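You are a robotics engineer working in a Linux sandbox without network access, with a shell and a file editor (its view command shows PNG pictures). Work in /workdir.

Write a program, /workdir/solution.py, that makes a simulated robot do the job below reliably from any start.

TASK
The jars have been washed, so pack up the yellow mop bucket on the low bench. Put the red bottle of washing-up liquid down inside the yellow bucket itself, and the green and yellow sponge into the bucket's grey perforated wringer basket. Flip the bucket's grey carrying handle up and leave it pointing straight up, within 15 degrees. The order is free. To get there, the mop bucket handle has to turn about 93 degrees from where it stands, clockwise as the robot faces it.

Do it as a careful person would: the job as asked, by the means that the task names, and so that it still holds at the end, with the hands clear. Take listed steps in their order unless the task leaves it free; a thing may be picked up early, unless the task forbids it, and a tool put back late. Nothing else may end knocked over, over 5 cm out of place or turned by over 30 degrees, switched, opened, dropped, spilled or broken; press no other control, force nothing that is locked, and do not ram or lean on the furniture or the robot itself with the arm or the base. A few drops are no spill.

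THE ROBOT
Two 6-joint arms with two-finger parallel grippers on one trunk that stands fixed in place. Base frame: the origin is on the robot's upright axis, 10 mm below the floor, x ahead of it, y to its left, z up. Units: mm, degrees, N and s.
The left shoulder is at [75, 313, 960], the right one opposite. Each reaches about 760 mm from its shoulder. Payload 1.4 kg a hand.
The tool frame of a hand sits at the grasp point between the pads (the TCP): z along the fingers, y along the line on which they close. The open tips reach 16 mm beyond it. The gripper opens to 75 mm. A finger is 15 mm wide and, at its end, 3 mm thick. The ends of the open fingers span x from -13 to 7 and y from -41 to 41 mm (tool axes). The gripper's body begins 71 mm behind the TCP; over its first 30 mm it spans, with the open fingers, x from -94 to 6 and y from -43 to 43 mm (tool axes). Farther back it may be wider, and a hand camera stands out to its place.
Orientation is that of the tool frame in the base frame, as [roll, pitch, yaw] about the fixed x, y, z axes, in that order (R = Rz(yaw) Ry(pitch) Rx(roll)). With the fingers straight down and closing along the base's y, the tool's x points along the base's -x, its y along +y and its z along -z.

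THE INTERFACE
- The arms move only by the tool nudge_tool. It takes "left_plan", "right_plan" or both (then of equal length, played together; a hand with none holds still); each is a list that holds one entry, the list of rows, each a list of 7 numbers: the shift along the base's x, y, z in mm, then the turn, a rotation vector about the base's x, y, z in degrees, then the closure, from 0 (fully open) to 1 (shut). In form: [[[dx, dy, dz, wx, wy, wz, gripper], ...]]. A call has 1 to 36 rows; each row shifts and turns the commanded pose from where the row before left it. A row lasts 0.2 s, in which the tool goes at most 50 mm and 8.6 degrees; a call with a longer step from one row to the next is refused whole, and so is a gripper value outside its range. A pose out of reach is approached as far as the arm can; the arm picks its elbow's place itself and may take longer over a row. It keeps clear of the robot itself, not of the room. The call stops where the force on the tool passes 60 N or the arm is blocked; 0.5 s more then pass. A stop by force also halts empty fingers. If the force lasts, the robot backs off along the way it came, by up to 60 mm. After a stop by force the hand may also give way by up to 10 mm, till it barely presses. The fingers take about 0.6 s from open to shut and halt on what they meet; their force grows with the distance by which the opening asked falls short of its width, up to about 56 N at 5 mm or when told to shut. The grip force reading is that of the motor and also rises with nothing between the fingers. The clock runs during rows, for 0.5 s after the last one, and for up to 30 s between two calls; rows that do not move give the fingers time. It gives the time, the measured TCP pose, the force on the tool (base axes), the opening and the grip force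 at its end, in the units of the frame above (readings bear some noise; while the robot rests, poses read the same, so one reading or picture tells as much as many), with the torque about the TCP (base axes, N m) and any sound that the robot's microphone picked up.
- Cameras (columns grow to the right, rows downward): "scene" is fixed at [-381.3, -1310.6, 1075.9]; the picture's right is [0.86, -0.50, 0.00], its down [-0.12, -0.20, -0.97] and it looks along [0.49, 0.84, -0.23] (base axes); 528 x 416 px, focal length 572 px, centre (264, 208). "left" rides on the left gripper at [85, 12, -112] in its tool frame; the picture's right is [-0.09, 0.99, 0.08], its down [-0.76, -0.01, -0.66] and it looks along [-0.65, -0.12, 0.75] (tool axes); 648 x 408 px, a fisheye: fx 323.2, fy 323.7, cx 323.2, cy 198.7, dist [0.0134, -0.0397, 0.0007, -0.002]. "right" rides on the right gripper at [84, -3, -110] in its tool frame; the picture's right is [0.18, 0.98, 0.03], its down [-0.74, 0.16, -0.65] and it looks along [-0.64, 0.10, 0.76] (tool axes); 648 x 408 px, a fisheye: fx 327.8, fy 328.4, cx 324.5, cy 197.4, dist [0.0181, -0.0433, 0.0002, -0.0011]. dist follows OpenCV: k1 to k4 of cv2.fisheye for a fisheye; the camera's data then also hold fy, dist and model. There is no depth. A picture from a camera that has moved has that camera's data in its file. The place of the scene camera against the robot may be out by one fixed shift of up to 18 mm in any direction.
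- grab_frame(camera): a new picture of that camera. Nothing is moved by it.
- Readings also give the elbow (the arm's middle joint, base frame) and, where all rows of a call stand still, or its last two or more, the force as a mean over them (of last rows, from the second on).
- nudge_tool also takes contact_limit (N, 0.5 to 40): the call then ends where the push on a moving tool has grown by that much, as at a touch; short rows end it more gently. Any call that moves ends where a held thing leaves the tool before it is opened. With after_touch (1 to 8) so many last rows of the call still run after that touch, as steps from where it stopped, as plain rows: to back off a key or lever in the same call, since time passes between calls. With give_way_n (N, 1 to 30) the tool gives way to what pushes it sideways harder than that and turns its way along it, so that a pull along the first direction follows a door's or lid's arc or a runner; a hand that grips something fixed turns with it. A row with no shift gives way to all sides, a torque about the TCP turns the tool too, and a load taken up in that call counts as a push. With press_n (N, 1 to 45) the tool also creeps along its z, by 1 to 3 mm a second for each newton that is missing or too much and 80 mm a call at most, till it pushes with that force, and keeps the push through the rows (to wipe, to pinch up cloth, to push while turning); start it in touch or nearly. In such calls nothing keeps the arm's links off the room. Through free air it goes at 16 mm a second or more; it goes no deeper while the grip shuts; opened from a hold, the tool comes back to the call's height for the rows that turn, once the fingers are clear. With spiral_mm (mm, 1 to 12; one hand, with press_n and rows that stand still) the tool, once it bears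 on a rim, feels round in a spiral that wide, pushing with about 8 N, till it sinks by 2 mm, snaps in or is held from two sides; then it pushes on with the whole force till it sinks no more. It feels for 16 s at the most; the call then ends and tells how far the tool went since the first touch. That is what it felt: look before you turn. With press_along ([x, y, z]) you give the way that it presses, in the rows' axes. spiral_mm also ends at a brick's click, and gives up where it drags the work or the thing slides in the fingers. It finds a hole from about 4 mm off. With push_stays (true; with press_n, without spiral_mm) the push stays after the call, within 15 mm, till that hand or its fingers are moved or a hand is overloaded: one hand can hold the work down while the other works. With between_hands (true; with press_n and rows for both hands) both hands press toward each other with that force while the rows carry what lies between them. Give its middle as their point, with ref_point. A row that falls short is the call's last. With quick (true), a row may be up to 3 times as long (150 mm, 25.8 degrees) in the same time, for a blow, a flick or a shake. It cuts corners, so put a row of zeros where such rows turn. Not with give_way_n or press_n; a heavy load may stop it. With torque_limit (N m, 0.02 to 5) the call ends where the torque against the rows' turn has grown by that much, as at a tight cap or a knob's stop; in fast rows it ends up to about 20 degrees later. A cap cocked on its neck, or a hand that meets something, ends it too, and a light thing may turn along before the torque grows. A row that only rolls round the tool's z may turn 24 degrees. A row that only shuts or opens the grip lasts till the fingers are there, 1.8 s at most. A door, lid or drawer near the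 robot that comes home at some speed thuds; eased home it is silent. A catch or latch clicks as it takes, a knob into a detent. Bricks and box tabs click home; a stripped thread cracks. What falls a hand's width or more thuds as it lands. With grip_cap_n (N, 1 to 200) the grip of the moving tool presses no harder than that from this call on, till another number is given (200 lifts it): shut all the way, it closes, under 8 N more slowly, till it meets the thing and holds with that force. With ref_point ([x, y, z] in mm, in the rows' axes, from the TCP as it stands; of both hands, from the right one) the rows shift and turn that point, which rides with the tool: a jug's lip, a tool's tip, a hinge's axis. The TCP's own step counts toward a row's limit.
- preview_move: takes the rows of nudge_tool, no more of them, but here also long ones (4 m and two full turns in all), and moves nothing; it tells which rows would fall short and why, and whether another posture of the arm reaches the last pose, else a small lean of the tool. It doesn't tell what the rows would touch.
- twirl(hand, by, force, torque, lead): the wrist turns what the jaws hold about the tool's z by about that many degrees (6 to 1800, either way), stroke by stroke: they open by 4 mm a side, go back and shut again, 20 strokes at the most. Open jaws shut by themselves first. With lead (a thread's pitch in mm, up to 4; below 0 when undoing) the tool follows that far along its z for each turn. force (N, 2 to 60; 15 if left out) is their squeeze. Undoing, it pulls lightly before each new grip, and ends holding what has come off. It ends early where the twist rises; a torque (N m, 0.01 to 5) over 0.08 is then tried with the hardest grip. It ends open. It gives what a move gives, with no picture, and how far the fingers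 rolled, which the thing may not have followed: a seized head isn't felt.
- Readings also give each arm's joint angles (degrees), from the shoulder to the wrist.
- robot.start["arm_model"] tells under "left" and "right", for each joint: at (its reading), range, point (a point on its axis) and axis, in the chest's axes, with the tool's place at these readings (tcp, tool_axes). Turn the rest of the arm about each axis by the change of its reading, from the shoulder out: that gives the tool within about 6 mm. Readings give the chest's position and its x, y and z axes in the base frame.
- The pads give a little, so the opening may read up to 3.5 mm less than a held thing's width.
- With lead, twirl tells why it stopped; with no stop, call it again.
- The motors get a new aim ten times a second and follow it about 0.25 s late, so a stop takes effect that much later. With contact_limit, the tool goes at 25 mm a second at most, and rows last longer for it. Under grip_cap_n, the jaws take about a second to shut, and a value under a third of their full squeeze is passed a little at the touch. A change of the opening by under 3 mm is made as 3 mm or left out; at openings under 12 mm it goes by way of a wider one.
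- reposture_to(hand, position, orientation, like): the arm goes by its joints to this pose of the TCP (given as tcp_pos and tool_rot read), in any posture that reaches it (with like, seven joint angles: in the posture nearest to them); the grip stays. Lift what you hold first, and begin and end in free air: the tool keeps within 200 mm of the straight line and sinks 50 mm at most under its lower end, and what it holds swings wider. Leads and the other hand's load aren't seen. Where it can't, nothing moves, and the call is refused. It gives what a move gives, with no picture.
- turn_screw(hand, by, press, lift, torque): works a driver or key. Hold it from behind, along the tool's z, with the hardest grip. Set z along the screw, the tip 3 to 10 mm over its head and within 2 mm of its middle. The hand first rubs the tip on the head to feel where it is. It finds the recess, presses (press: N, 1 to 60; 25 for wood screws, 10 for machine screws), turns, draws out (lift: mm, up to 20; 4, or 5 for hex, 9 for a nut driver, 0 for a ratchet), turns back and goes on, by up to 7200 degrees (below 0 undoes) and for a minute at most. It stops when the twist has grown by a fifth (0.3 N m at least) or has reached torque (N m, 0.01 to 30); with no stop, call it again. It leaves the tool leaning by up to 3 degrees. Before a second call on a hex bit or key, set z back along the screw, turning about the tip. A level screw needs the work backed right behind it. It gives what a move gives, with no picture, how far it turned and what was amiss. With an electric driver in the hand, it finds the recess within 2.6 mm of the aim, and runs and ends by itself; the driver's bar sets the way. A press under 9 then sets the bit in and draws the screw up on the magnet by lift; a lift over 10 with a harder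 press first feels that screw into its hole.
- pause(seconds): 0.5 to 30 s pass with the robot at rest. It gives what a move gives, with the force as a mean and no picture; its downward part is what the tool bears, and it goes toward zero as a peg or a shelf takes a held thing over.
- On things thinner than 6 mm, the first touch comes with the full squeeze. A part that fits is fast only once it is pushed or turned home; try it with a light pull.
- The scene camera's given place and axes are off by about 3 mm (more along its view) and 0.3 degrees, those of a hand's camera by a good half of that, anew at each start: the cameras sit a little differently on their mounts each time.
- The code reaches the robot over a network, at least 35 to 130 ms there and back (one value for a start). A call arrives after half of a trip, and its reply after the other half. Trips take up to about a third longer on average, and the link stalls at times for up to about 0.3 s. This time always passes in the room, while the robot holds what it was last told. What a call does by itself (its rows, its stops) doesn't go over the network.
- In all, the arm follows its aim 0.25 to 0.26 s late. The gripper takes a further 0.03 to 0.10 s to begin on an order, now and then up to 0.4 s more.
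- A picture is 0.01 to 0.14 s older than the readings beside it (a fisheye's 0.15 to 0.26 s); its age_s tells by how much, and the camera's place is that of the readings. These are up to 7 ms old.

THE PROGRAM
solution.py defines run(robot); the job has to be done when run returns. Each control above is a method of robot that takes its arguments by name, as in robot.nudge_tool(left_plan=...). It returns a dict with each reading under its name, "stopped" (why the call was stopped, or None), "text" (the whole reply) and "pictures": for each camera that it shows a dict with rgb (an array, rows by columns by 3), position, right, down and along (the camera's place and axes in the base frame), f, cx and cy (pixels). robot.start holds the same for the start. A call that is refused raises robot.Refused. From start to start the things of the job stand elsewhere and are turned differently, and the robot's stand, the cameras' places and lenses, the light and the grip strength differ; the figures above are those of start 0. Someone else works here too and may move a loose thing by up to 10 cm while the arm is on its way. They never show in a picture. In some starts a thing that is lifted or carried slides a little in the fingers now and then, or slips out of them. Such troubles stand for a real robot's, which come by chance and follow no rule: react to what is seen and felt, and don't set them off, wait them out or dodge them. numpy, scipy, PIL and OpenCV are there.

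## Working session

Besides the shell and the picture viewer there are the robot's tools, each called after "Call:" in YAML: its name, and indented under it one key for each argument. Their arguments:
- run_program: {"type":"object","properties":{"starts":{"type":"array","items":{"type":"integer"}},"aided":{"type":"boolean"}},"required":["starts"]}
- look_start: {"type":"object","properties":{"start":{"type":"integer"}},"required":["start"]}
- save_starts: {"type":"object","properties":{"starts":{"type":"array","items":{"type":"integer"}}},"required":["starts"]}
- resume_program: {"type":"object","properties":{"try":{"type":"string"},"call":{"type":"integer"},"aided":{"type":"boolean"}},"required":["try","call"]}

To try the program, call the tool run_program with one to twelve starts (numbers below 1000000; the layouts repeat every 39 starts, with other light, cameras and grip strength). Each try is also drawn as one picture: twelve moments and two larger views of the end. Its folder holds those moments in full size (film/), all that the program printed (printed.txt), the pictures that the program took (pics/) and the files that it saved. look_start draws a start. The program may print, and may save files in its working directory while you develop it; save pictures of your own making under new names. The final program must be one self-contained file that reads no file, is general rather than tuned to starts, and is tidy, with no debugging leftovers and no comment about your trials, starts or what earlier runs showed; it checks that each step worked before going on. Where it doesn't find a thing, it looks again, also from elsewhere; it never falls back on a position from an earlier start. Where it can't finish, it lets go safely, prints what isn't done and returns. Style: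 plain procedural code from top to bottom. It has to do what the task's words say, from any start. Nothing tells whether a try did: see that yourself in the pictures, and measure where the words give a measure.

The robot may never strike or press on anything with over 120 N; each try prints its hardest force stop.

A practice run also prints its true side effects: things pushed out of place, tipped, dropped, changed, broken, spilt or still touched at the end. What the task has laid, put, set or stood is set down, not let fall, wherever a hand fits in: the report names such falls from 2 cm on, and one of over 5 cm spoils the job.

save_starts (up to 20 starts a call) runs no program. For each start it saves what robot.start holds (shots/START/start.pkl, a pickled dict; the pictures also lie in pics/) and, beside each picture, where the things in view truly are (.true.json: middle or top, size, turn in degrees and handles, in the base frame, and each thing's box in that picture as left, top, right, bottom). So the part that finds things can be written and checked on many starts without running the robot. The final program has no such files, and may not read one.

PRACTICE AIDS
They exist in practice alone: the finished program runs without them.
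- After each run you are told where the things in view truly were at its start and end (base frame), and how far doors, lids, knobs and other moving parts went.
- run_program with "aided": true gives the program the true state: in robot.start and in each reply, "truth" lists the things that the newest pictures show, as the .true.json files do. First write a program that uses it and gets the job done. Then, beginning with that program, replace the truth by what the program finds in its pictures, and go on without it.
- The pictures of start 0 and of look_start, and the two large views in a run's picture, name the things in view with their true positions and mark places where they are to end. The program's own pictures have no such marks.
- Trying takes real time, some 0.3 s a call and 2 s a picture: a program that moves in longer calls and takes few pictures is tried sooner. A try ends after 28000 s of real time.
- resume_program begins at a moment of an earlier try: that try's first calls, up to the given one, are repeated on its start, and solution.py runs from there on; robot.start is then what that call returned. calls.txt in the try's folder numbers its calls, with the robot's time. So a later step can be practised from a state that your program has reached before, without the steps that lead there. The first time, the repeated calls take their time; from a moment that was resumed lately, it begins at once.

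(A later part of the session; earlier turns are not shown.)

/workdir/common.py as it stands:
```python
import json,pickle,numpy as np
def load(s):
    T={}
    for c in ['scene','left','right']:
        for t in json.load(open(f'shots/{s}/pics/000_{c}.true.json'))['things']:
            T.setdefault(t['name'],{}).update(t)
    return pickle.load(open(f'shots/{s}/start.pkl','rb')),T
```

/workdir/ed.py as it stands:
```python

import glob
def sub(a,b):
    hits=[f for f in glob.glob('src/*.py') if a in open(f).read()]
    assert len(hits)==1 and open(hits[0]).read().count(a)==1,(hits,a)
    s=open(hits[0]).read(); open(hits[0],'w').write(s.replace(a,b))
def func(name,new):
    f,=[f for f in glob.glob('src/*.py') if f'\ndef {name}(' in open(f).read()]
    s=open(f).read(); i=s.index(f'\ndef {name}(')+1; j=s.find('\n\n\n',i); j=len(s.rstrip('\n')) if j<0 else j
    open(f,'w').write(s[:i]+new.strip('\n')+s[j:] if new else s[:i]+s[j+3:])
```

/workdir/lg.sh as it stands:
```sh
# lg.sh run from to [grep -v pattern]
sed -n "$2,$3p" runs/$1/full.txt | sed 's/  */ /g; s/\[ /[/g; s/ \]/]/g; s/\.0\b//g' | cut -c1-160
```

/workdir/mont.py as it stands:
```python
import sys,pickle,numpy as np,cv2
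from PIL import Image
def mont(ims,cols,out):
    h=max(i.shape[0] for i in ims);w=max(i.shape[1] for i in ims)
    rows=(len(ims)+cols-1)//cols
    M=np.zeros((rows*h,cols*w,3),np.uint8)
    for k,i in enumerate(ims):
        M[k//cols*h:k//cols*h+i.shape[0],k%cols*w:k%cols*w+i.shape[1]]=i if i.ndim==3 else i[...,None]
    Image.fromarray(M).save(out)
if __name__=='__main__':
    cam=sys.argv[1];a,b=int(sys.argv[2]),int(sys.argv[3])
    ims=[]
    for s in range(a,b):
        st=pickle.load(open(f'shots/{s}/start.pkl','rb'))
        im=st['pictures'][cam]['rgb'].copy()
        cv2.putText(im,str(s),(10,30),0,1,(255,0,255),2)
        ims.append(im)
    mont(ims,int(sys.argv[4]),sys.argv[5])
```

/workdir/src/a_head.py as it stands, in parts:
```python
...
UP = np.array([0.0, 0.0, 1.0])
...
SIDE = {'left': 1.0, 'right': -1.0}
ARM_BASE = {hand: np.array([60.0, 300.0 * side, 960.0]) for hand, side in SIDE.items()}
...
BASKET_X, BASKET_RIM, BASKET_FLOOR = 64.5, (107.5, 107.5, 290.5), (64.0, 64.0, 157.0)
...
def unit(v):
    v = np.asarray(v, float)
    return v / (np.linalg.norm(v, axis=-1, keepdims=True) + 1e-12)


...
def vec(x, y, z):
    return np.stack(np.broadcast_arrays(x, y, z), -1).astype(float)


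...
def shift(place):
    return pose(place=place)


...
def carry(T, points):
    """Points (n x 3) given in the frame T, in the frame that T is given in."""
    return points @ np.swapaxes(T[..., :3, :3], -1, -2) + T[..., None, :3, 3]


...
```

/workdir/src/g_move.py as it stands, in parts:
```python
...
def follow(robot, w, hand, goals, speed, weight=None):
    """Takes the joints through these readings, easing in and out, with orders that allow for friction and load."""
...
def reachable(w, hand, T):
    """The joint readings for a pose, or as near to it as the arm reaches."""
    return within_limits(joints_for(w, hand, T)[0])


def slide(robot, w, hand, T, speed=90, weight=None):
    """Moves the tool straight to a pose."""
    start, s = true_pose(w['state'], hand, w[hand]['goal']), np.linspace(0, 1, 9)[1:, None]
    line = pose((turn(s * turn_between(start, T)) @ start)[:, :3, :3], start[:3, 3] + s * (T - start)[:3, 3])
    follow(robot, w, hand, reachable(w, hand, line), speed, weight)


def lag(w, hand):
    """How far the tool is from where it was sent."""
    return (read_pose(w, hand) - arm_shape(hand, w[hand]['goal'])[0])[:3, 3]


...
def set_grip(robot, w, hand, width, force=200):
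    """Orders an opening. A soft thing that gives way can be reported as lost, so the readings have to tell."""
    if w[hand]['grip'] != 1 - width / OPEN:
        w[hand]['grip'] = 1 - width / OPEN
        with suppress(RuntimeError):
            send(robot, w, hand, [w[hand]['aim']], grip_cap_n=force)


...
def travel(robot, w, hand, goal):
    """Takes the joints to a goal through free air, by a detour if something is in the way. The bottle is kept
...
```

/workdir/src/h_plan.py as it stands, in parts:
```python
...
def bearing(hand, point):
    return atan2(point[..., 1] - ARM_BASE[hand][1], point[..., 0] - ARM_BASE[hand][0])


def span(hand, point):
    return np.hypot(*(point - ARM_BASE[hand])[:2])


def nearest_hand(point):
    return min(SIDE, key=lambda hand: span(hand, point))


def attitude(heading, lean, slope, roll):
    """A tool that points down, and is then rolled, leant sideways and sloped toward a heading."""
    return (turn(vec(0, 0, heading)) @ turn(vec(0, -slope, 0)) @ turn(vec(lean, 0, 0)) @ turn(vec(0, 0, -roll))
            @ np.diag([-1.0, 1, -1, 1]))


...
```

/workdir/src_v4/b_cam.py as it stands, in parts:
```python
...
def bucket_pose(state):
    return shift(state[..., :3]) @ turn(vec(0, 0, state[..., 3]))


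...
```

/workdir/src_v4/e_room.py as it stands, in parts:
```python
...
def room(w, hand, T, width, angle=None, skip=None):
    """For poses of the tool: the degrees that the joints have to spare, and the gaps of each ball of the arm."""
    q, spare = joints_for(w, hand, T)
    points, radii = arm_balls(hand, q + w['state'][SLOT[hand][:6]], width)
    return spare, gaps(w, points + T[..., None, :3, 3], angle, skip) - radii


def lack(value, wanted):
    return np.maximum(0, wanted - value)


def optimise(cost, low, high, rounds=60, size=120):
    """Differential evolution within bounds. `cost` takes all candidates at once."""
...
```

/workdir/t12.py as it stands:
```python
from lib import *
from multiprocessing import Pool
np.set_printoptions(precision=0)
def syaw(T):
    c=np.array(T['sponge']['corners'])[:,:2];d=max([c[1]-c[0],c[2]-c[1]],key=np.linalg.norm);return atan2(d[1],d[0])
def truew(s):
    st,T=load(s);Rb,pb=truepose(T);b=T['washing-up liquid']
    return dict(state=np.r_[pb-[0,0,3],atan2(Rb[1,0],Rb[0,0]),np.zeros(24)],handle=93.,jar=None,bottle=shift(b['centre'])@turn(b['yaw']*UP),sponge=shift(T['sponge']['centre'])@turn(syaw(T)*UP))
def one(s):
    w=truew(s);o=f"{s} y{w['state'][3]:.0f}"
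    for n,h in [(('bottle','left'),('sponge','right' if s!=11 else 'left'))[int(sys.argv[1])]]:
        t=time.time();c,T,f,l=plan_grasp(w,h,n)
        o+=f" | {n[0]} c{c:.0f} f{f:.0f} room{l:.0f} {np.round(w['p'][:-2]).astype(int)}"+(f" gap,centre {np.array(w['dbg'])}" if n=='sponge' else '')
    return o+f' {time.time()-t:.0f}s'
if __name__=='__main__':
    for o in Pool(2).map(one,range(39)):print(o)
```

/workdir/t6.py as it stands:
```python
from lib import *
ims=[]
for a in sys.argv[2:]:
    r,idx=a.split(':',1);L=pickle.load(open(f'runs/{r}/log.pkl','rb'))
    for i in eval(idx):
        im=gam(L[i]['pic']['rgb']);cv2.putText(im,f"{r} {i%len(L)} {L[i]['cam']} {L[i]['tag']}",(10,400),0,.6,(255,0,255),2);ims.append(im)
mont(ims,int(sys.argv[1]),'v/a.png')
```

Call:
run_program:
  starts: [13,14,15,16,17,18,19,20,21,23,24,25]
  aided: true

```text
start 13: the program ran to its end; ended at 319 s after 142 calls; force stops 0; side effects: none; picture: runs/022_start13/film.png
truly, at the start (base frame, mm): washing-up liquid middle [429.0, 295.0, 497.0], turned 115.0 degrees; mop bucket top [434.0, 70.0, 389.0], turned 4.0 degrees; sponge middle [458.0, -137.0, 401.0]; mop bucket top [588.0, 80.0, 542.0], turned 4.0 degrees; mop bucket handle middle [530.0, -16.0, 626.0], turned to 93.0 degrees (shut 93.0, open -93.0); mop bucket middle [524.0, 76.0, 530.0], turned 4.0 degrees
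truly, at the end (base frame, mm): washing-up liquid middle [436.0, 69.0, 501.0], turned 160.0 degrees; sponge middle [592.0, 83.0, 558.0]; mop bucket handle middle [523.0, 77.0, 724.0], turned to -0.3 degrees (shut 93.0, open -93.0)
truly, parts that move: mop bucket handle turns from 93 (shut) to -93 (open) degrees: 93 at the start, -0.3 to 93 on the way, -0.3 at the end
Done: the bucket is packed and its handle is up.

start 14: the program ran to its end; ended at 430 s after 168 calls; force stops 0; side effects: none; picture: runs/022_start14/film.png
truly, at the start (base frame, mm): washing-up liquid middle [605.0, 348.0, 501.0], turned -124.0 degrees; mop bucket top [637.0, 45.0, 393.0], turned -175.0 degrees; sponge middle [556.0, -199.0, 405.0]; mop bucket top [482.0, 32.0, 546.0], turned -175.0 degrees; mop bucket handle middle [539.0, 130.0, 630.0], turned to 93.0 degrees (shut 93.0, open -93.0)
truly, at the end (base frame, mm): washing-up liquid middle [648.0, 40.0, 505.0], turned -82.0 degrees; sponge middle [465.0, 33.0, 562.0]; mop bucket top [468.0, 32.0, 546.0], turned -177.0 degrees; mop bucket handle middle [532.0, 41.0, 728.0], turned to 3.6 degrees (shut 93.0, open -93.0); jar lid middle [570.0, -505.0, 806.0], turned -83.0 degrees
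truly, parts that move: mop bucket handle turns from 93 (shut) to -93 (open) degrees: 93 at the start, 3.6 to 93 on the way, 3.6 at the end
Done: the bucket is packed and its handle is up.

start 15: the program ran to its end; ended at 303 s after 126 calls; force stops 0; side effects: none; picture: runs/022_start15/film.png
truly, at the start (base frame, mm): washing-up liquid middle [528.0, 198.0, 495.0], turned 59.0 degrees; mop bucket top [442.0, -30.0, 387.0], turned -8.0 degrees; sponge middle [451.0, -243.0, 399.0]; mop bucket top [595.0, -52.0, 540.0], turned -8.0 degrees; mop bucket handle middle [517.0, -135.0, 624.0], turned to 93.0 degrees (shut 93.0, open -93.0); jar lid middle [553.0, -550.0, 800.0], turned -46.0 degrees
truly, at the end (base frame, mm): washing-up liquid middle [434.0, -23.0, 499.0], turned 91.0 degrees; sponge middle [590.0, -52.0, 556.0]; mop bucket top [595.0, -53.0, 540.0], turned -8.0 degrees; mop bucket handle middle [531.0, -44.0, 721.0], turned to 0.2 degrees (shut 93.0, open -93.0); jar lid middle [553.0, -550.0, 800.0], turned -46.0 degrees
truly, parts that move: mop bucket handle turns from 93 (shut) to -93 (open) degrees: 93 at the start, 0.2 to 93 on the way, 0.2 at the end
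Done: the bucket is packed and its handle is up.

start 16: the program ran to its end; ended at 311 s after 128 calls; force stops 0; side effects: none; picture: runs/022_start16/film.png
truly, at the start (base frame, mm): washing-up liquid middle [494.0, 365.0, 486.0], turned -77.0 degrees; mop bucket top [586.0, 99.0, 377.0], turned -169.0 degrees; sponge middle [441.0, -146.0, 390.0]; mop bucket top [434.0, 70.0, 530.0], turned -169.0 degrees; mop bucket handle middle [480.0, 173.0, 614.0], turned to 93.0 degrees (shut 93.0, open -93.0)
truly, at the end (base frame, mm): washing-up liquid middle [585.0, 118.0, 490.0], turned -61.0 degrees; sponge middle [430.0, 66.0, 547.0]; mop bucket top [434.0, 70.0, 530.0], turned -169.0 degrees; mop bucket handle middle [497.0, 83.0, 712.0], turned to 0.6 degrees (shut 93.0, open -93.0); jar lid middle [503.0, -590.0, 790.0], turned -86.0 degrees
truly, parts that move: mop bucket handle turns from 93 (shut) to -93 (open) degrees: 93 at the start, 0.6 to 93 on the way, 0.6 at the end
Done: the bucket is packed and its handle is up.

start 17: the program ran to its end; ended at 443 s after 168 calls; force stops 0; side effects: sponge was let fall 3 cm into its place; picture: runs/022_start17/film.png
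truly, at the start (base frame, mm): washing-up liquid middle [536.0, 434.0, 501.0], turned -146.0 degrees; sponge middle [433.0, -164.0, 404.0]; mop bucket top [514.0, 123.0, 545.0], turned -172.0 degrees; mop bucket handle middle [566.0, 224.0, 629.0], turned to 93.0 degrees (shut 93.0, open -93.0)
truly, at the end (base frame, mm): washing-up liquid middle [696.0, 149.0, 505.0], turned -68.0 degrees; sponge middle [512.0, 129.0, 561.0]; mop bucket top [512.0, 126.0, 545.0], turned -173.0 degrees; mop bucket handle middle [576.0, 136.0, 727.0], turned to 1.5 degrees (shut 93.0, open -93.0)
truly, parts that move: mop bucket handle turns from 93 (shut) to -93 (open) degrees: 93 at the start, 1.5 to 93 on the way, 1.5 at the end
Done: the bucket is packed and its handle is up.

start 18: the program ran to its end; ended at 320 s after 119 calls; force stops 0; side effects: none; picture: runs/022_start18/film.png
truly, at the start (base frame, mm): washing-up liquid middle [450.0, 424.0, 503.0], turned 2.0 degrees; sponge middle [421.0, -188.0, 407.0]; mop bucket top [475.0, 16.0, 548.0], turned -87.0 degrees; mop bucket handle middle [379.0, 76.0, 632.0], turned to 93.0 degrees (shut 93.0, open -93.0)
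truly, at the end (base frame, mm): washing-up liquid middle [472.0, 177.0, 507.0], turned 68.0 degrees; sponge middle [493.0, 19.0, 564.0]; mop bucket top [485.0, 24.0, 548.0], turned -86.0 degrees; mop bucket handle middle [472.0, 88.0, 729.0], turned to 5.3 degrees (shut 93.0, open -93.0); jar lid middle [604.0, -450.0, 808.0], turned -51.0 degrees
truly, parts that move: mop bucket handle turns from 93 (shut) to -93 (open) degrees: 93 at the start, 5.3 to 93 on the way, 5.3 at the end
Done: the bucket is packed and its handle is up.

start 19: the program ran to its end; ended at 574 s after 205 calls; force stops 0; side effects: none; picture: runs/022_start19/film.png
truly, at the start (base frame, mm): washing-up liquid middle [551.0, 301.0, 492.0], turned -80.0 degrees; mop bucket top [475.0, 44.0, 383.0], turned -6.0 degrees; sponge middle [501.0, -204.0, 395.0]; mop bucket top [630.0, 29.0, 536.0], turned -6.0 degrees; mop bucket handle middle [556.0, -57.0, 620.0], turned to 93.0 degrees (shut 93.0, open -93.0)
truly, at the end (base frame, mm): washing-up liquid middle [479.0, 62.0, 496.0], turned -96.0 degrees; sponge middle [633.0, 24.0, 552.0]; mop bucket top [636.0, 20.0, 536.0], turned -15.0 degrees; mop bucket handle middle [573.0, 36.0, 718.0], turned to 0.3 degrees (shut 93.0, open -93.0)
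truly, parts that move: mop bucket handle turns from 93 (shut) to -93 (open) degrees: 93 at the start, 0.3 to 93 on the way, 0.3 at the end
Done: the bucket is packed and its handle is up.

start 20: the program ran to its end; ended at 604 s after 203 calls; force stops 0; side effects: none; picture: runs/022_start20/film.png
truly, at the start (base frame, mm): washing-up liquid middle [529.0, 232.0, 487.0], turned -93.0 degrees; sponge middle [412.0, -291.0, 391.0]; mop bucket top [634.0, -14.0, 532.0], turned -12.0 degrees; mop bucket handle middle [552.0, -91.0, 616.0], turned to 93.0 degrees (shut 93.0, open -93.0)
truly, at the end (base frame, mm): washing-up liquid middle [465.0, 12.0, 491.0], turned -92.0 degrees; sponge middle [627.0, -22.0, 548.0]; mop bucket top [633.0, -23.0, 532.0], turned -11.0 degrees; mop bucket handle middle [569.0, -11.0, 714.0], turned to -0.2 degrees (shut 93.0, open -93.0); jar lid middle [502.0, -590.0, 792.0], turned -64.0 degrees
truly, parts that move: mop bucket handle turns from 93 (shut) to -93 (open) degrees: 93 at the start, -0.2 to 93 on the way, -0.2 at the end
Done: the bucket is packed and its handle is up.

start 21: the program ran to its end; ended at 504 s after 184 calls; force stops 0; side effects: none; picture: runs/022_start21/film.png
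truly, at the start (base frame, mm): washing-up liquid middle [397.0, 406.0, 499.0], turned 65.0 degrees; mop bucket top [431.0, 176.0, 390.0], turned -16.0 degrees; sponge middle [558.0, -81.0, 403.0]; mop bucket top [580.0, 133.0, 543.0], turned -16.0 degrees; mop bucket handle middle [492.0, 62.0, 628.0], turned to 93.0 degrees (shut 93.0, open -93.0)
truly, at the end (base frame, mm): washing-up liquid middle [420.0, 188.0, 503.0], turned 41.0 degrees; sponge middle [568.0, 141.0, 576.0]; mop bucket handle middle [511.0, 143.0, 725.0], turned to 2.1 degrees (shut 93.0, open -93.0); jar lid middle [528.0, -507.0, 803.0], turned -107.0 degrees
truly, parts that move: mop bucket handle turns from 93 (shut) to -93 (open) degrees: 93 at the start, 2.1 to 93 on the way, 2.1 at the end
Done: the bucket is packed and its handle is up.

start 23: the program ran to its end; ended at 501 s after 181 calls; force stops 1, the hardest at 110 N; side effects: none; picture: runs/022_start23/film.png
truly, at the start (base frame, mm): washing-up liquid middle [440.0, 278.0, 489.0], turned -169.0 degrees; sponge middle [398.0, -251.0, 393.0]; mop bucket handle middle [546.0, -112.0, 618.0], turned to 93.0 degrees (shut 93.0, open -93.0); jar lid middle [541.0, -500.0, 794.0], turned -98.0 degrees
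truly, at the end (base frame, mm): washing-up liquid middle [468.0, -31.0, 493.0], turned -170.0 degrees; sponge middle [614.0, -34.0, 550.0]; mop bucket top [617.0, -28.0, 534.0], turned 0.0 degrees; mop bucket handle middle [552.0, -29.0, 716.0], turned to 0.6 degrees (shut 93.0, open -93.0); jar lid middle [541.0, -500.0, 794.0], turned -98.0 degrees
truly, parts that move: mop bucket handle turns from 93 (shut) to -93 (open) degrees: 93 at the start, 0.6 to 93 on the way, 0.6 at the end
Mishap: stopped in row 16 (left hand): the force on the tool passed its limit at 110 N (th
Done: the bucket is packed and its handle is up.

start 24: the program ran to its end; ended at 343 s after 158 calls; force stops 0; side effects: none; picture: runs/022_start24/film.png
truly, at the start (base frame, mm): washing-up liquid middle [442.0, 182.0, 487.0], turned 29.0 degrees; mop bucket top [409.0, -84.0, 378.0], turned -4.0 degrees; sponge middle [355.0, -306.0, 391.0]; mop bucket top [564.0, -94.0, 531.0], turned -4.0 degrees; mop bucket handle middle [493.0, -183.0, 616.0], turned to 93.0 degrees (shut 93.0, open -93.0)
truly, at the end (base frame, mm): washing-up liquid middle [399.0, -87.0, 491.0], turned 59.0 degrees; sponge middle [557.0, -94.0, 548.0]; mop bucket top [564.0, -94.0, 531.0], turned -4.0 degrees; mop bucket handle middle [500.0, -90.0, 713.0], turned to 0.2 degrees (shut 93.0, open -93.0); jar lid middle [511.0, -600.0, 791.0], turned -115.0 degrees
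truly, parts that move: mop bucket handle turns from 93 (shut) to -93 (open) degrees: 93 at the start, 0.2 to 93 on the way, 0.2 at the end
Mishap: stopped in row 9 (left hand): the held thing left the tool; the commanded pose is 
Done: the bucket is packed and its handle is up.

start 25: the program ran to its end; ended at 359 s after 136 calls; force stops 0; side effects: none; picture: runs/022_start25/film.png
truly, at the start (base frame, mm): washing-up liquid middle [399.0, 415.0, 497.0], turned 13.0 degrees; mop bucket top [622.0, 156.0, 388.0], turned -165.0 degrees; sponge middle [508.0, -142.0, 401.0]; mop bucket top [472.0, 115.0, 541.0], turned -165.0 degrees; mop bucket handle middle [510.0, 222.0, 626.0], turned to 93.0 degrees (shut 93.0, open -93.0)
truly, at the end (base frame, mm): washing-up liquid middle [650.0, 157.0, 501.0], turned 78.0 degrees; sponge middle [468.0, 116.0, 558.0]; mop bucket top [472.0, 115.0, 541.0], turned -165.0 degrees; mop bucket handle middle [534.0, 133.0, 723.0], turned to 0.4 degrees (shut 93.0, open -93.0); jar lid middle [616.0, -448.0, 801.0], turned -89.0 degrees
truly, parts that move: mop bucket handle turns from 93 (shut) to -93 (open) degrees: 93 at the start, 0.4 to 93 on the way, 0.4 at the end
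Done: the bucket is packed and its handle is up.
```

```bash
cd /workdir && n=$(grep -n Mishap runs/022_start23/full.txt | cut -d: -f1); sh lg.sh 022_start23 $((n-14)) $((n+16)); grep Mishap runs/022_start23/full.txt; echo; n=$(grep -n Mishap runs/022_start24/full.txt | cut -d: -f1); sh lg.sh 022_start24 $((n-10)) $((n+6)); cat t20.py
```

```text
[32 c75 t223] packed sponge True [59. -4.3 173.5] 16 B [1.9 1.3 -0.5] [444, -24] 93
[33 c76 t223] push left [-186. -1. 120.] 92 [-10. 4.1 -61.2 0.2]
[33 c76 t223] push right [-186. -1. 120.] 70 [28.5 58.5 115. 0.2]
[33 c76 t223] push left [117. 0. 178.] 237 [-9.6 59.9 82.7 0.4]
[33 c76 t223] push right [117. 0. 178.] 235 [8.1 63.5 -60.5 0.4]
[33 c76 t223] push left [152. 1. 178.] 364 [-11.7 62.8 63.4 0.9]
[33 c76 t223] push right [152. 1. 178.] 368 [10.4 66.3 -74.3 0.3]
[33 c76 t223] push left [-22. -1. 178.] 48 [15.3 15.3 115. 0.3]
[33 c76 t223] push right [-22. -1. 178.] 53 [-17. 16.7 -115. 0.4]
[34 c79 t245] push left [-22. -1. 178.] 48 [15.3 15.2 115. 0.]
[36 c84 t256] mv push l lag [52.7 -30.5 81.6] w 0 40 B [-47.3 38.7 -0.2] [492, -61] 93
[36 c85 t258] mv push l lag [66.2 -50.6 103.9] w 0 40.4 B [-91.3 58.7 -0.2] [536, -81] 93
[36 c87 t268] mv push l lag [57.6 -63.7 105.6] w 0 39.3 B [-194.3 68.7 -0.2] [639, -91] 93
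[36 c88 t269] mv push l lag [57.6 -63.7 105.6] w 0 40.2 B [-194.3 68.7 -0.2] [639, -91] 93
Mishap: stopped in row 16 (left hand): the force on the tool passed its limit at 110 N (the readings are from after the stop); the commanded pose is now the mea
SEARCH 39 True [195.3 -69.1 0.6 7.] B [1. -0.4 0.3] [639, -91] 93
[39 c94 t279] mv rise l lag [-1.9 0.3 -2.9] w 0 0 B [1. -0.4 0.3] [639, -91] 93
[39 c94 t279] push left [-82. 92. 178.] 67 [-16.7 67.6 -115. 0.2]
[39 c94 t279] push right [-82. 92. 178.] 53 [6.9 40.9 71.4 0.3]
[40 c98 t300] push right [-82. 92. 178.] 53 [6.2 41.1 72.2 0.9]
[42 c103 t312] mv push r lag [27. 14.9 36.2] w 0 40.1 B [-22.4 -7.9 0.4] [662, -83] 93
[42 c104 t314] mv push r lag [52.6 8.4 55.2] w 0 40.9 B [-24.4 -9.9 0.4] [664, -81] 93
[42 c105 t322] mv push r lag [23.2 -5.4 10.3] w 0 40.2 B [79.6 -55.9 0.4] [560, -35] 93
[42 c106 t324] mv push r lag [21.6 -3.6 10.2] w 0 40.2 B [98.6 -71.9 0.4] [541, -19] 93
[42 c107 t328] mv push r lag [-12.4 1.9 -9.1] w 0 40.1 B [87.6 -63.9 0.4] [552, -27] 93
[42 c108 t330] mv push r lag [-0.8 0.9 -2.3] w 0 40 B [87.6 -62.9 0.4] [552, -28] 93
drawn [-95.9 75. -0.] [7.6 -11. 0.9] 0 B [-0.6 0.2 0.5] [552, -28] 93
[47 c118 t359] spot bottle left [0.7 2. 3.2] dyaw -11 tilt 0/0 0.11 B [-0.6 0.8 0.2] [552, -28] 93
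[47 c118 t359] plan bottle left [0. 0.] q [0. 68. 123. -46. 100. 6.] held [52. 0. 73.]
[48 c120 t373] refit bottle [-6.2 2.5 2.1] 0.98 was [0.7 2. 3.2] dyaw -11 tilt 0/0 B [-0.2 0.4 -0.2] [552, -28] 93
[48 c121 t374] mv pick_up l lag [-1. -0.5 0.9] w 74.5 0 B [-0.2 0.4 -0.2] [552, -28] 93
Mishap: stopped in row 16 (left hand): the force on the tool passed its limit at 110 N (the readings are from after the stop); the commanded pose is now the measured one

[23 c53 t132] fl put_in r lag [-2.3 -0.9 -2.9] w 74.3 0 B [0.8 1.3 0.6] [500, -90] 93
[24 c56 t135] packed sponge True [56.3 -1.3 173.4] 15 B [0.9 1.4 0.6] [500, -90] 93
[27 c61 t154] spot bottle left [2.9 3.5 2.6] dyaw 5 tilt 0/0 -0.22 B [2.4 2.9 0.6] [500, -90] 93
[27 c61 t154] plan bottle left [0. 0.] q [-15. 67. 115. -33. 98. 11.] held [45. 0. 78.]
[28 c63 t170] refit bottle [-4.3 -3.7 0.6] 0.9 was [2.9 3.5 2.6] dyaw 5 tilt 0/0 B [4.7 0. -0.5] [500, -90] 93
[28 c64 t171] mv pick_up l lag [5.4 -0.6 2.9] w 75 0.1 B [4.7 0. -0.5] [500, -90] 93
[29 c66 t172] refit bottle [-1.3 -0.3 -0.3] 0.91 was [-1.3 -0.3 3.1] dyaw 5 tilt 0/0 B [4.3 -1. -0.5] [500, -90] 93
[29 c67 t174] mv pick_up l lag [-4.1 2.1 -3.1] w 75 0.2 B [4.3 -1. -0.5] [500, -90] 93
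[29 c70 t178] mv pick_up l lag [-2. 0.7 -2.] w 75 0 B [4.3 -1. -0.5] [500, -90] 93
[30 c73 t180] grip pick_up l lag [-0.3 0.3 -1.5] w 29.9 49.5 B [4.3 -1. -0.5] [500, -90] 93
Mishap: stopped in row 9 (left hand): the held thing left the tool; the commanded pose is now the measured one
[32 c79 t191] spot bottle left [-1.8 2.1 1.3] dyaw 1 tilt 0/0 0.1 B [2. 2.2 -0.7] [500, -90] 93
[33 c81 t193] spot bottle left [-4.8 0.4 1.3] dyaw 2 tilt 0/0 0.21 B [0.1 1.7 -0.7] [500, -90] 93
[33 c81 t193] plan bottle left [0. 0.] q [-16. 67. 125. -42. 97. 14.] held [45. 0. 78.]
[34 c83 t208] refit bottle [-1.6 1.5 1.5] 0.91 was [-4.8 0.4 1.3] dyaw 2 tilt 0/0 B [-0.6 1.6 -0.7] [500, -90] 93
[34 c84 t210] mv pick_up l lag [-1.7 0.7 0.5] w 75 0 B [-0.6 1.6 -0.7] [500, -90] 93
[35 c85 t210] refit bottle [-0.4 0.4 -0.5] 0.92 was [-6.4 1.9 2.8] dyaw 2 tilt 0/0 B [-0.8 1.3 -0.7] [500, -90] 93
from lib import *
run=sys.argv[1];a,b=int(sys.argv[2]),int(sys.argv[3])
C=pickle.load(open(f'runs/{run}/calls.pkl','rb'));L=pickle.load(open(f'runs/{run}/log.pkl','rb'))
w={'read':dict(L[0]['read'])}
aim={h:read_pose(w,h) for h in SIDE}
std=('t:','left_','right_','chest','left joints allow','right joints allow')
for i,(n,kw,r) in enumerate(C[:b]):
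    w['read'].update(r)
    if n!='nudge_tool': continue
    h='left' if 'left_plan' in kw else 'right'
    for row in kw[h+'_plan'][0]:
        A=aim[h];aim[h]=pose((turn(row[3:6])@A)[:3,:3],A[:3,3]+row[:3])
    if r['stopped']: aim[h]=read_pose(w,h)
    extra=[l for l in r['text'].splitlines() if not l.startswith(std)]
    if i>=a and (extra or len(sys.argv)>4): print(i,h[0],len(kw[h+'_plan'][0]),*[f"{g[0]} {(read_pose(w,g)-aim[g])[:3,3].round()} {np.linalg.norm(turn_between(aim[g],read_pose(w,g))):.0f}" for g in SIDE],arm_joints(h,aim[h]).round(1),(joints_now(w,h)-arm_joints(h,aim[h])).round(1),r[h+'_wrist_force'],r[h+'_width'],r[h+'_grasp_force'],' / '.join(extra)[:150])
```

```bash
cd /workdir && export OMP_NUM_THREADS=1 OPENBLAS_NUM_THREADS=1 && python t6.py 3 '022_start23:[34,35,36,37,38,39]' && python - <<'E'
from lib import *
C=pickle.load(open('runs/022_start23/calls.pkl','rb'))
for i in range(78,93):
    n,kw,r=C[i]
    if n=='grab_frame': continue
    pl=kw.get('left_plan') or kw.get('right_plan')
    print(i,n,pl and len(pl[0]),pl and np.sum(pl[0],0)[:6].round(),r.get('left_tcp_pos'),r.get('left_joint angles'),r.get('left_wrist_force'))
E
```

```text
79 nudge_tool 1 [0. 0. 0. 0. 0. 0.] [387.2, 1.0, 858.9] [42.8, 60.9, 0.0, 41.1, 81.7, 90.5, -1.5] [-4.8, 5.0, -1.1]
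80 nudge_tool 23 [  -4.  -23. -183.   12.  -16. -105.] [389.9, -17.8, 679.7] [55.8, 60.0, 0.0, 95.8, 13.4, 108.3, -94.8] [0.2, -0.6, 1.7]
83 nudge_tool 9 [ -0.  -4. -87.  -1.  -0.   1.] [435.1, -55.3, 672.0] [56.9, 69.9, 0.0, 85.3, 2.6, 119.4, -94.0] [-5.5, 2.8, 21.2]
84 nudge_tool 11 [ 30.   5. -26.   0.   1.  -0.] [479.1, -73.9, 669.6] [54.0, 75.7, 0.0, 75.5, -0.4, 119.1, -99.0] [-7.9, 3.7, 23.4]
85 nudge_tool 36 [112.   6.   0.  -0.  -0.  -0.] [585.6, -80.4, 672.1] [43.9, 89.5, 0.0, 41.5, 15.2, 107.9, -110.2] [-7.8, 0.8, 18.0]
86 nudge_tool 6 [ 4.  0.  0. -0. -0. -0.] [586.4, -80.1, 672.2] [43.9, 90.3, 0.0, 39.6, 17.1, 107.9, -110.2] [-6.3, -1.5, 18.0]
87 nudge_tool 2 [ 0.  0.  0. -0. -0.  0.] [586.4, -80.1, 672.2] [43.9, 90.3, 0.0, 39.6, 17.1, 107.9, -110.2] [-7.6, -1.2, 18.2]
88 nudge_tool 27 [-41.  -9.  38.  -1.  -1.   0.] [558.1, -64.7, 646.2] [44.1, 86.2, 0.0, 52.1, 12.6, 105.4, -108.0] [-3.7, 1.7, 3.2]
89 reposture_to None None [557.7, -65.1, 646.5] [44.1, 86.1, 0.0, 52.1, 12.7, 105.4, -108.0] [-1.5, 1.5, 0.2]
```

View /workdir/v/a.png

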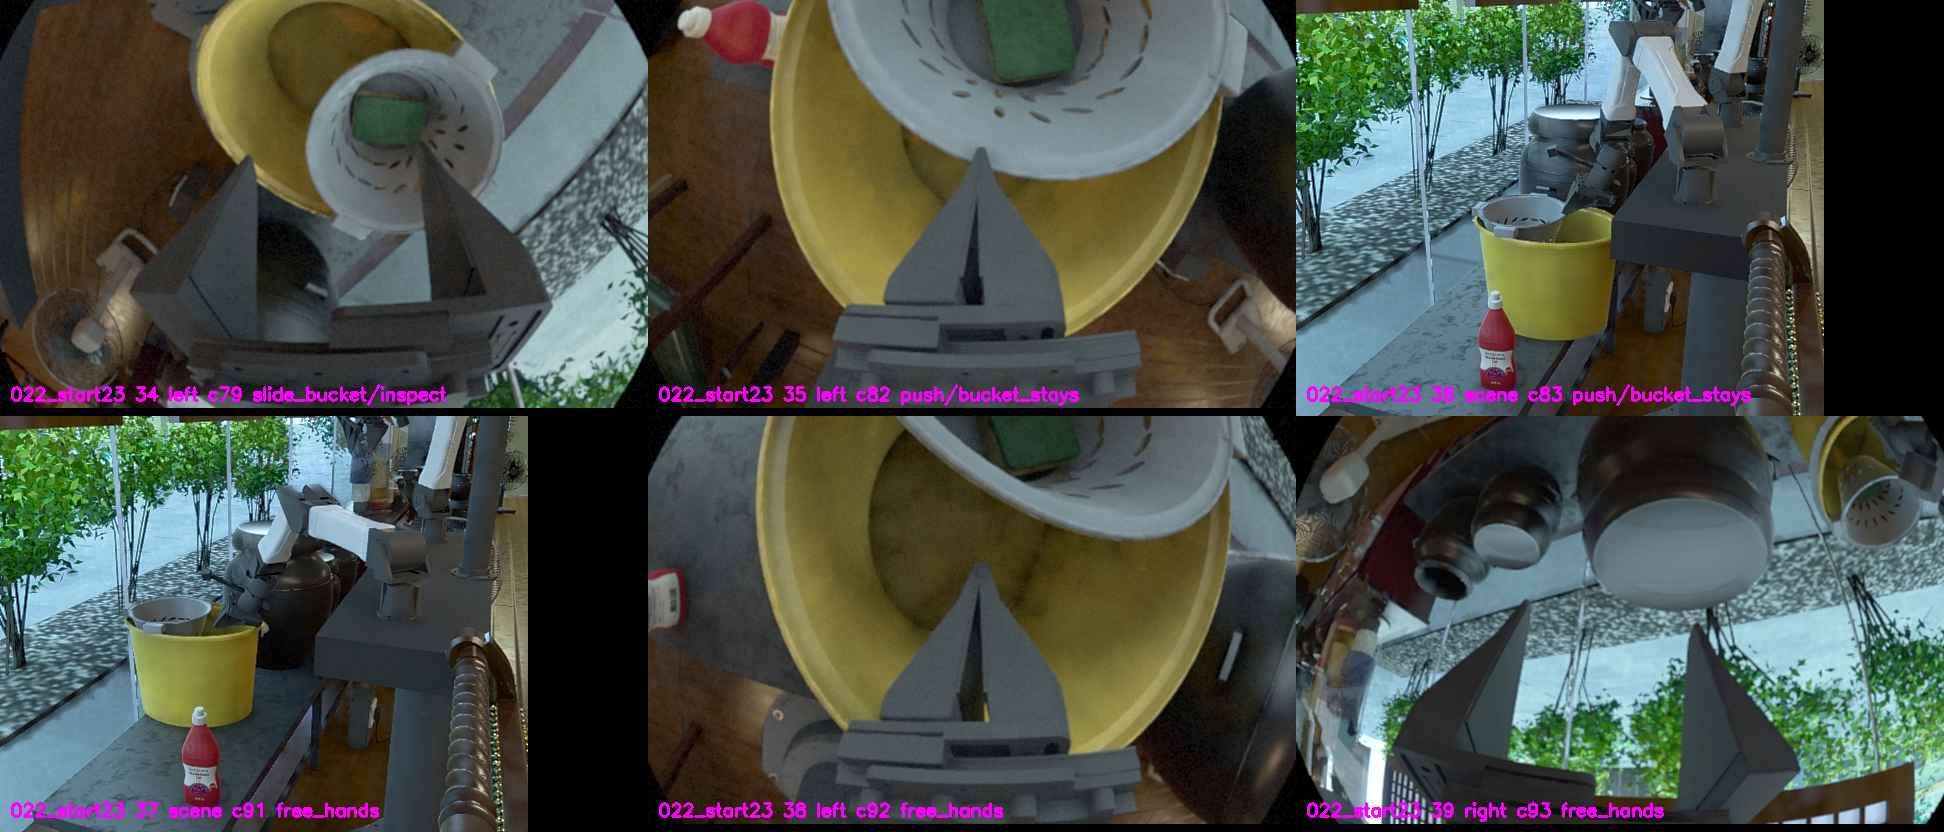

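```bash
cd /workdir && cat > t39.py <<'E'
import glob,re,sys,numpy as np
for f in sorted(p for a in sys.argv[1:] for p in glob.glob(f'runs/{a}/full.txt')):
    out=[];last=None;cur=[]
    for l in open(f):
        if re.search(r'\] push ',l): last=' '.join(l.split('push ')[1].split())
        m=re.search(r'mv push . lag \[(.*?)\]',l)
        if m: cur.append(round(np.linalg.norm([float(x) for x in m[1].split()])))
        elif cur and 'settle' not in l: print(f.split('/')[1],last.replace('[ ','[').replace('.]',']').replace('. ',' '),cur);cur=[]
E
python t39.py '021*' '022*'
```

```text
021_start1 left [117 -0 178] 29 [-2.1 6.7 -10.6 0 ] [1, 3, 33, 33, 2, 3]
021_start1 right [186 -2 120] 26 [17.6 54.9 115 0.9] [1, 2, 46, 55, 1, 2]
021_start12 left [117 0 178] 29 [-2.8 3.6 1.3 0.3] [1, 7, 27, 34, 2, 3]
021_start12 right [176 44 120] 10 [10.7 59.6 106.2 0 ] [1, 2, 31, 45, 3, 4]
021_start9 left [-152 -0 178] 52 [-15.4 -4.1 38.3 0.8] [2, 3, 5, 7, 1, 3]
021_start9 right [-163 -68 120] 7 [18.8 60.6 87.1 0.3] [4, 1, 5, 5, 1, 2]
022_start14 left [117 -0 178] 29 [-1.8 4.1 -10.8 0.3] [1, 4, 20, 23, 2, 2]
022_start14 right [183 26 120] 11 [15.8 58.6 113.4 0.3] [8, 2, 17, 21, 1, 1]
022_start17 left [117 -0 178] 29 [-2.4 3.7 -1.2 0.6] [1, 2, 18, 19, 1, 3]
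022_start17 right [180 34 120] 6 [1.2 61.4 88 0.4] [2, 1, 40, 36, 3, 2]
022_start19 left [-152 0 178] 61 [-0 -0.1 -29.5 1 ] [34, 58, 22, 16, 13, 3]
022_start19 left [-185 -15 120] 51 [-24.1 57 -115 0.9] [2, 3, 16, 18, 1, 2]
022_start19 right [25 -141 120] 5 [34.7 53.9 51.1 0.6] [3, 2, 16, 13, 3, 4]
022_start20 left [-152 0 178] 62 [-3.3 1.6 -23 0.7] [31, 61, 29, 28, 22, 4]
022_start20 left [-152 0 178] 52 [-13.7 -8.3 54.6 0.6] [2, 4, 21, 20, 6, 4]
022_start20 left [-186 -3 120] 29 [-25.7 55.7 -115 0.5] [3, 3, 20, 23, 2, 1]
022_start20 right [-8 -142 120] 5 [40.7 47.1 52.1 1 ] [2, 1, 13, 23, 4, 3]
022_start21 right [98 -214 29] 7 [-11.2 38.2 56 0.2] [2, 12, 14, 15, 1, 2]
022_start21 left [12 0 178] 36 [0.4 12.8 -2 0.7] [2, 2, 68, 74, 1, 3]
022_start21 left [-184 -20 120] 10 [-36.9 68.9 -110.4 0.9] [2, 3, 17, 18, 2, 1]
022_start23 right [-152 -0 178] 60 [20.1 1.6 -37.1 0.9] [2, 2, 20, 19, 3, 2]
022_start23 left [-22 -1 178] 48 [15.3 15.2 115 0 ] [102, 133, 136, 136]
022_start23 right [-82 92 178] 53 [6.2 41.1 72.2 0.9] [48, 77, 26, 24, 15, 3]
022_start25 right [100 258 29] 1 [-0 22.2 0.1 0 ] [2, 13, 15, 15, 3, 5]
```

```bash
cd /workdir && export OMP_NUM_THREADS=1 OPENBLAS_NUM_THREADS=1 && python - <<'E'
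from ed import *
func('plan_push','''
def plan_push(w, hand, spot, stroke, short):
    """The cost of a push with the shut fingertips, and the ways up from its beginning and from its end. It begins
    at a spot, or at most `short` along the stroke. A push that may not fall short takes the bucket along."""
    along, heights = unit(stroke), np.array([0, 20, 45, 70, 95, 125])[:, None, None]
    after = dict(w, state=w['state'] + np.r_[stroke * (short == 0), np.zeros(25)])

    def judge(p):
        T = shift(spot + short * p[:, 3:4] * along) @ attitude(bearing(hand, spot), *p.T[:3]) @ shift([0, 0, -12])
        run_up = ((heights > 0) * p[:, 4:5] + heights * p[:, 5:]) * along
        ways = shift(heights * UP - run_up) @ T, shift(stroke + heights * UP - (short == 0) * run_up) @ T
        (spare, arm), (end_spare, end) = room(w, hand, ways[0], 0), room(after, hand, ways[1], 0, skip='bottle')
        arm = np.minimum(arm, end)
        least = np.minimum(arm[:2, 0, :, 16:].min((0, 2)), arm[:2, 1:].min((0, 1, 3)))
        fault = (lack(least, 10) + lack(np.r_[spare, end_spare].min(0), 1) + lack(arm[3].min((0, 2)), 25) / 3
                 + lack(arm[2, ..., 30:].min((0, 2)), 15) / 6)
        comfort = lack(least, 25) + 0.4 * lack(end[:2, 0, :, 30:].min((0, 2)), 50) + 0.5 * short * p[:, 3]
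        return 6 * fault + comfort + ((p / [30, 30, 60, 1, 30, 0.3]) ** 2).sum(1), *ways

    p, cost = optimise(lambda p: judge(p)[0], [-50, -30, -115, 0, 0, -0.1], [50, 70, 115, 1, 40, 0.5], 60, 54)
    return cost, *(way[:, 0] for way in judge(p[None])[1:])
''')
func('push','''
def push(robot, w, hand, spot, stroke, short=0):
    """Sets the shut fingertips down at a spot, moves them by a stroke, making up for the arm's give, and lifts them."""
    cost, way_in, way_out = plan_push(w, hand, spot, stroke, short)
    if cost > 75:
        raise RuntimeError('there is no room for a push')
    set_grip(robot, w, hand, 0)
    travel(robot, w, hand, reachable(w, hand, way_in[-1]))
    check_bucket(robot, w, hand)
    w['touching'] = True
    for stage in (5, 3, 1):
        move_in(robot, w, hand, way_in[stage])
    for T in (way_in[0], way_out[0]):
        slide(robot, w, hand, T, 35)
    slide(robot, w, hand, shift(np.clip(-lag(w, hand) @ unit(stroke), 0, 45) * unit(stroke)) @ way_out[0], 35)
    follow(robot, w, hand, reachable(w, hand, shift(-15 * unit(stroke) * (short == 0)) @ way_out), 50)
''')
E
cat > t40.py <<'E'
from t12 import *
import lib
def best(w,stroke,inside):
    bucket, choices = bucket_pose(w['state']), []
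    way, basket = unit(stroke) @ bucket[:3, :3], vec(BASKET_X, 0, 178)
    wall, push_stroke = way / np.hypot(way[0] / 168, way[1] / 124), stroke + 15 * unit(stroke)
    spots = [120 * UP - wall - 18 * way, basket + 53 * way]
    if inside: spots += [178 * UP + wall - 16 * way, basket - 87 * way]
    for k,spot in enumerate(spots):
        point = carry(bucket, spot[None])[0]
        for hand in SIDE:
            if span(hand, point) < 650:
                c,a,b=plan_push(w, hand, point, push_stroke, 0);arm=room(w,hand,a,0)[1]
                choices.append((c + 0.5 * spot[2] - 0.05 * spot @ way, f"{k}{hand[0]} c{c:.0f} g{min(arm[:2,0,16:].min(),arm[:2,1:].min()):.0f}"))
    return ' '.join(c[1] for c in sorted(choices)[:2])
def one(a):
    s,d=a;w=truew(s);n='sponge' if abs(w['state'][3])<120 else 'bottle';h=nearest_hand(w[n][:3,3])
    B=bucket_pose(w['state']);st=d*np.sign((ARM_BASE[h] - B[:3, 3]) @ B[:3, 0])*B[:3,0]
    o=f"{s} {best(w,st,1)} || "
    w['state'][:3]+=st;w[n]=None
    return o+best(w,-st,n=='sponge')
if __name__=='__main__':
    for o in Pool(2).map(one,eval(sys.argv[1])):print(o)
E
time python t40.py '[(0,110),(1,70),(5,90),(14,30),(2,30),(6,70),(9,30),(13,50),(19,50),(20,50),(21,90),(22,70),(23,90),(31,90),(32,50),(33,90),(34,70),(38,70)]'
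```

```text
0 1l c50 g7 1r c131 g-3 || 0l c10 g25 0r c92 g10
1 1l c29 g11 1r c40 g9 || 0r c37 g12 1l c31 g13
5 1l c30 g11 2l c79 g4 || 0l c16 g25 1l c69 g5
14 1l c29 g11 1r c29 g11 || 0r c29 g17 1l c31 g13
2 2l c28 g12 2r c60 g6 || 0l c25 g20 0r c34 g14
6 1l c26 g14 2l c38 g9 || 0l c29 g18 3l c72 g5
9 2r c28 g12 2l c29 g12 || 0r c32 g16 3l c49 g8
13 2l c28 g12 2r c28 g12 || 3r c46 g9 3l c51 g8
19 2l c28 g12 2r c28 g12 || 0l c24 g21 3r c43 g9
20 2l c28 g12 2r c28 g12 || 0l c17 g25 3r c39 g10
21 2l c29 g12 1l c28 g13 || 0l c10 g25 3l c92 g3
22 2l c28 g12 2r c142 g-5 || 0l c25 g20 0r c36 g13
23 2r c29 g12 2l c30 g12 || 3l c44 g9 3r c49 g8
31 2l c30 g12 2r c30 g11 || 3l c46 g9 3r c49 g8
32 2l c28 g12 2r c29 g12 || 0l c18 g25 0r c50 g10
33 0l c13 g25 3l c63 g6 || 0r c12 g25 2l c31 g11
34 0l c10 g25 2r c28 g12 || 0r c7 g25 1l c31 g11
38 2r c28 g12 2l c28 g12 || 0r c21 g23 3l c39 g10
real	1m59.297s
user	3m6.677s
sys	0m5.204s
```

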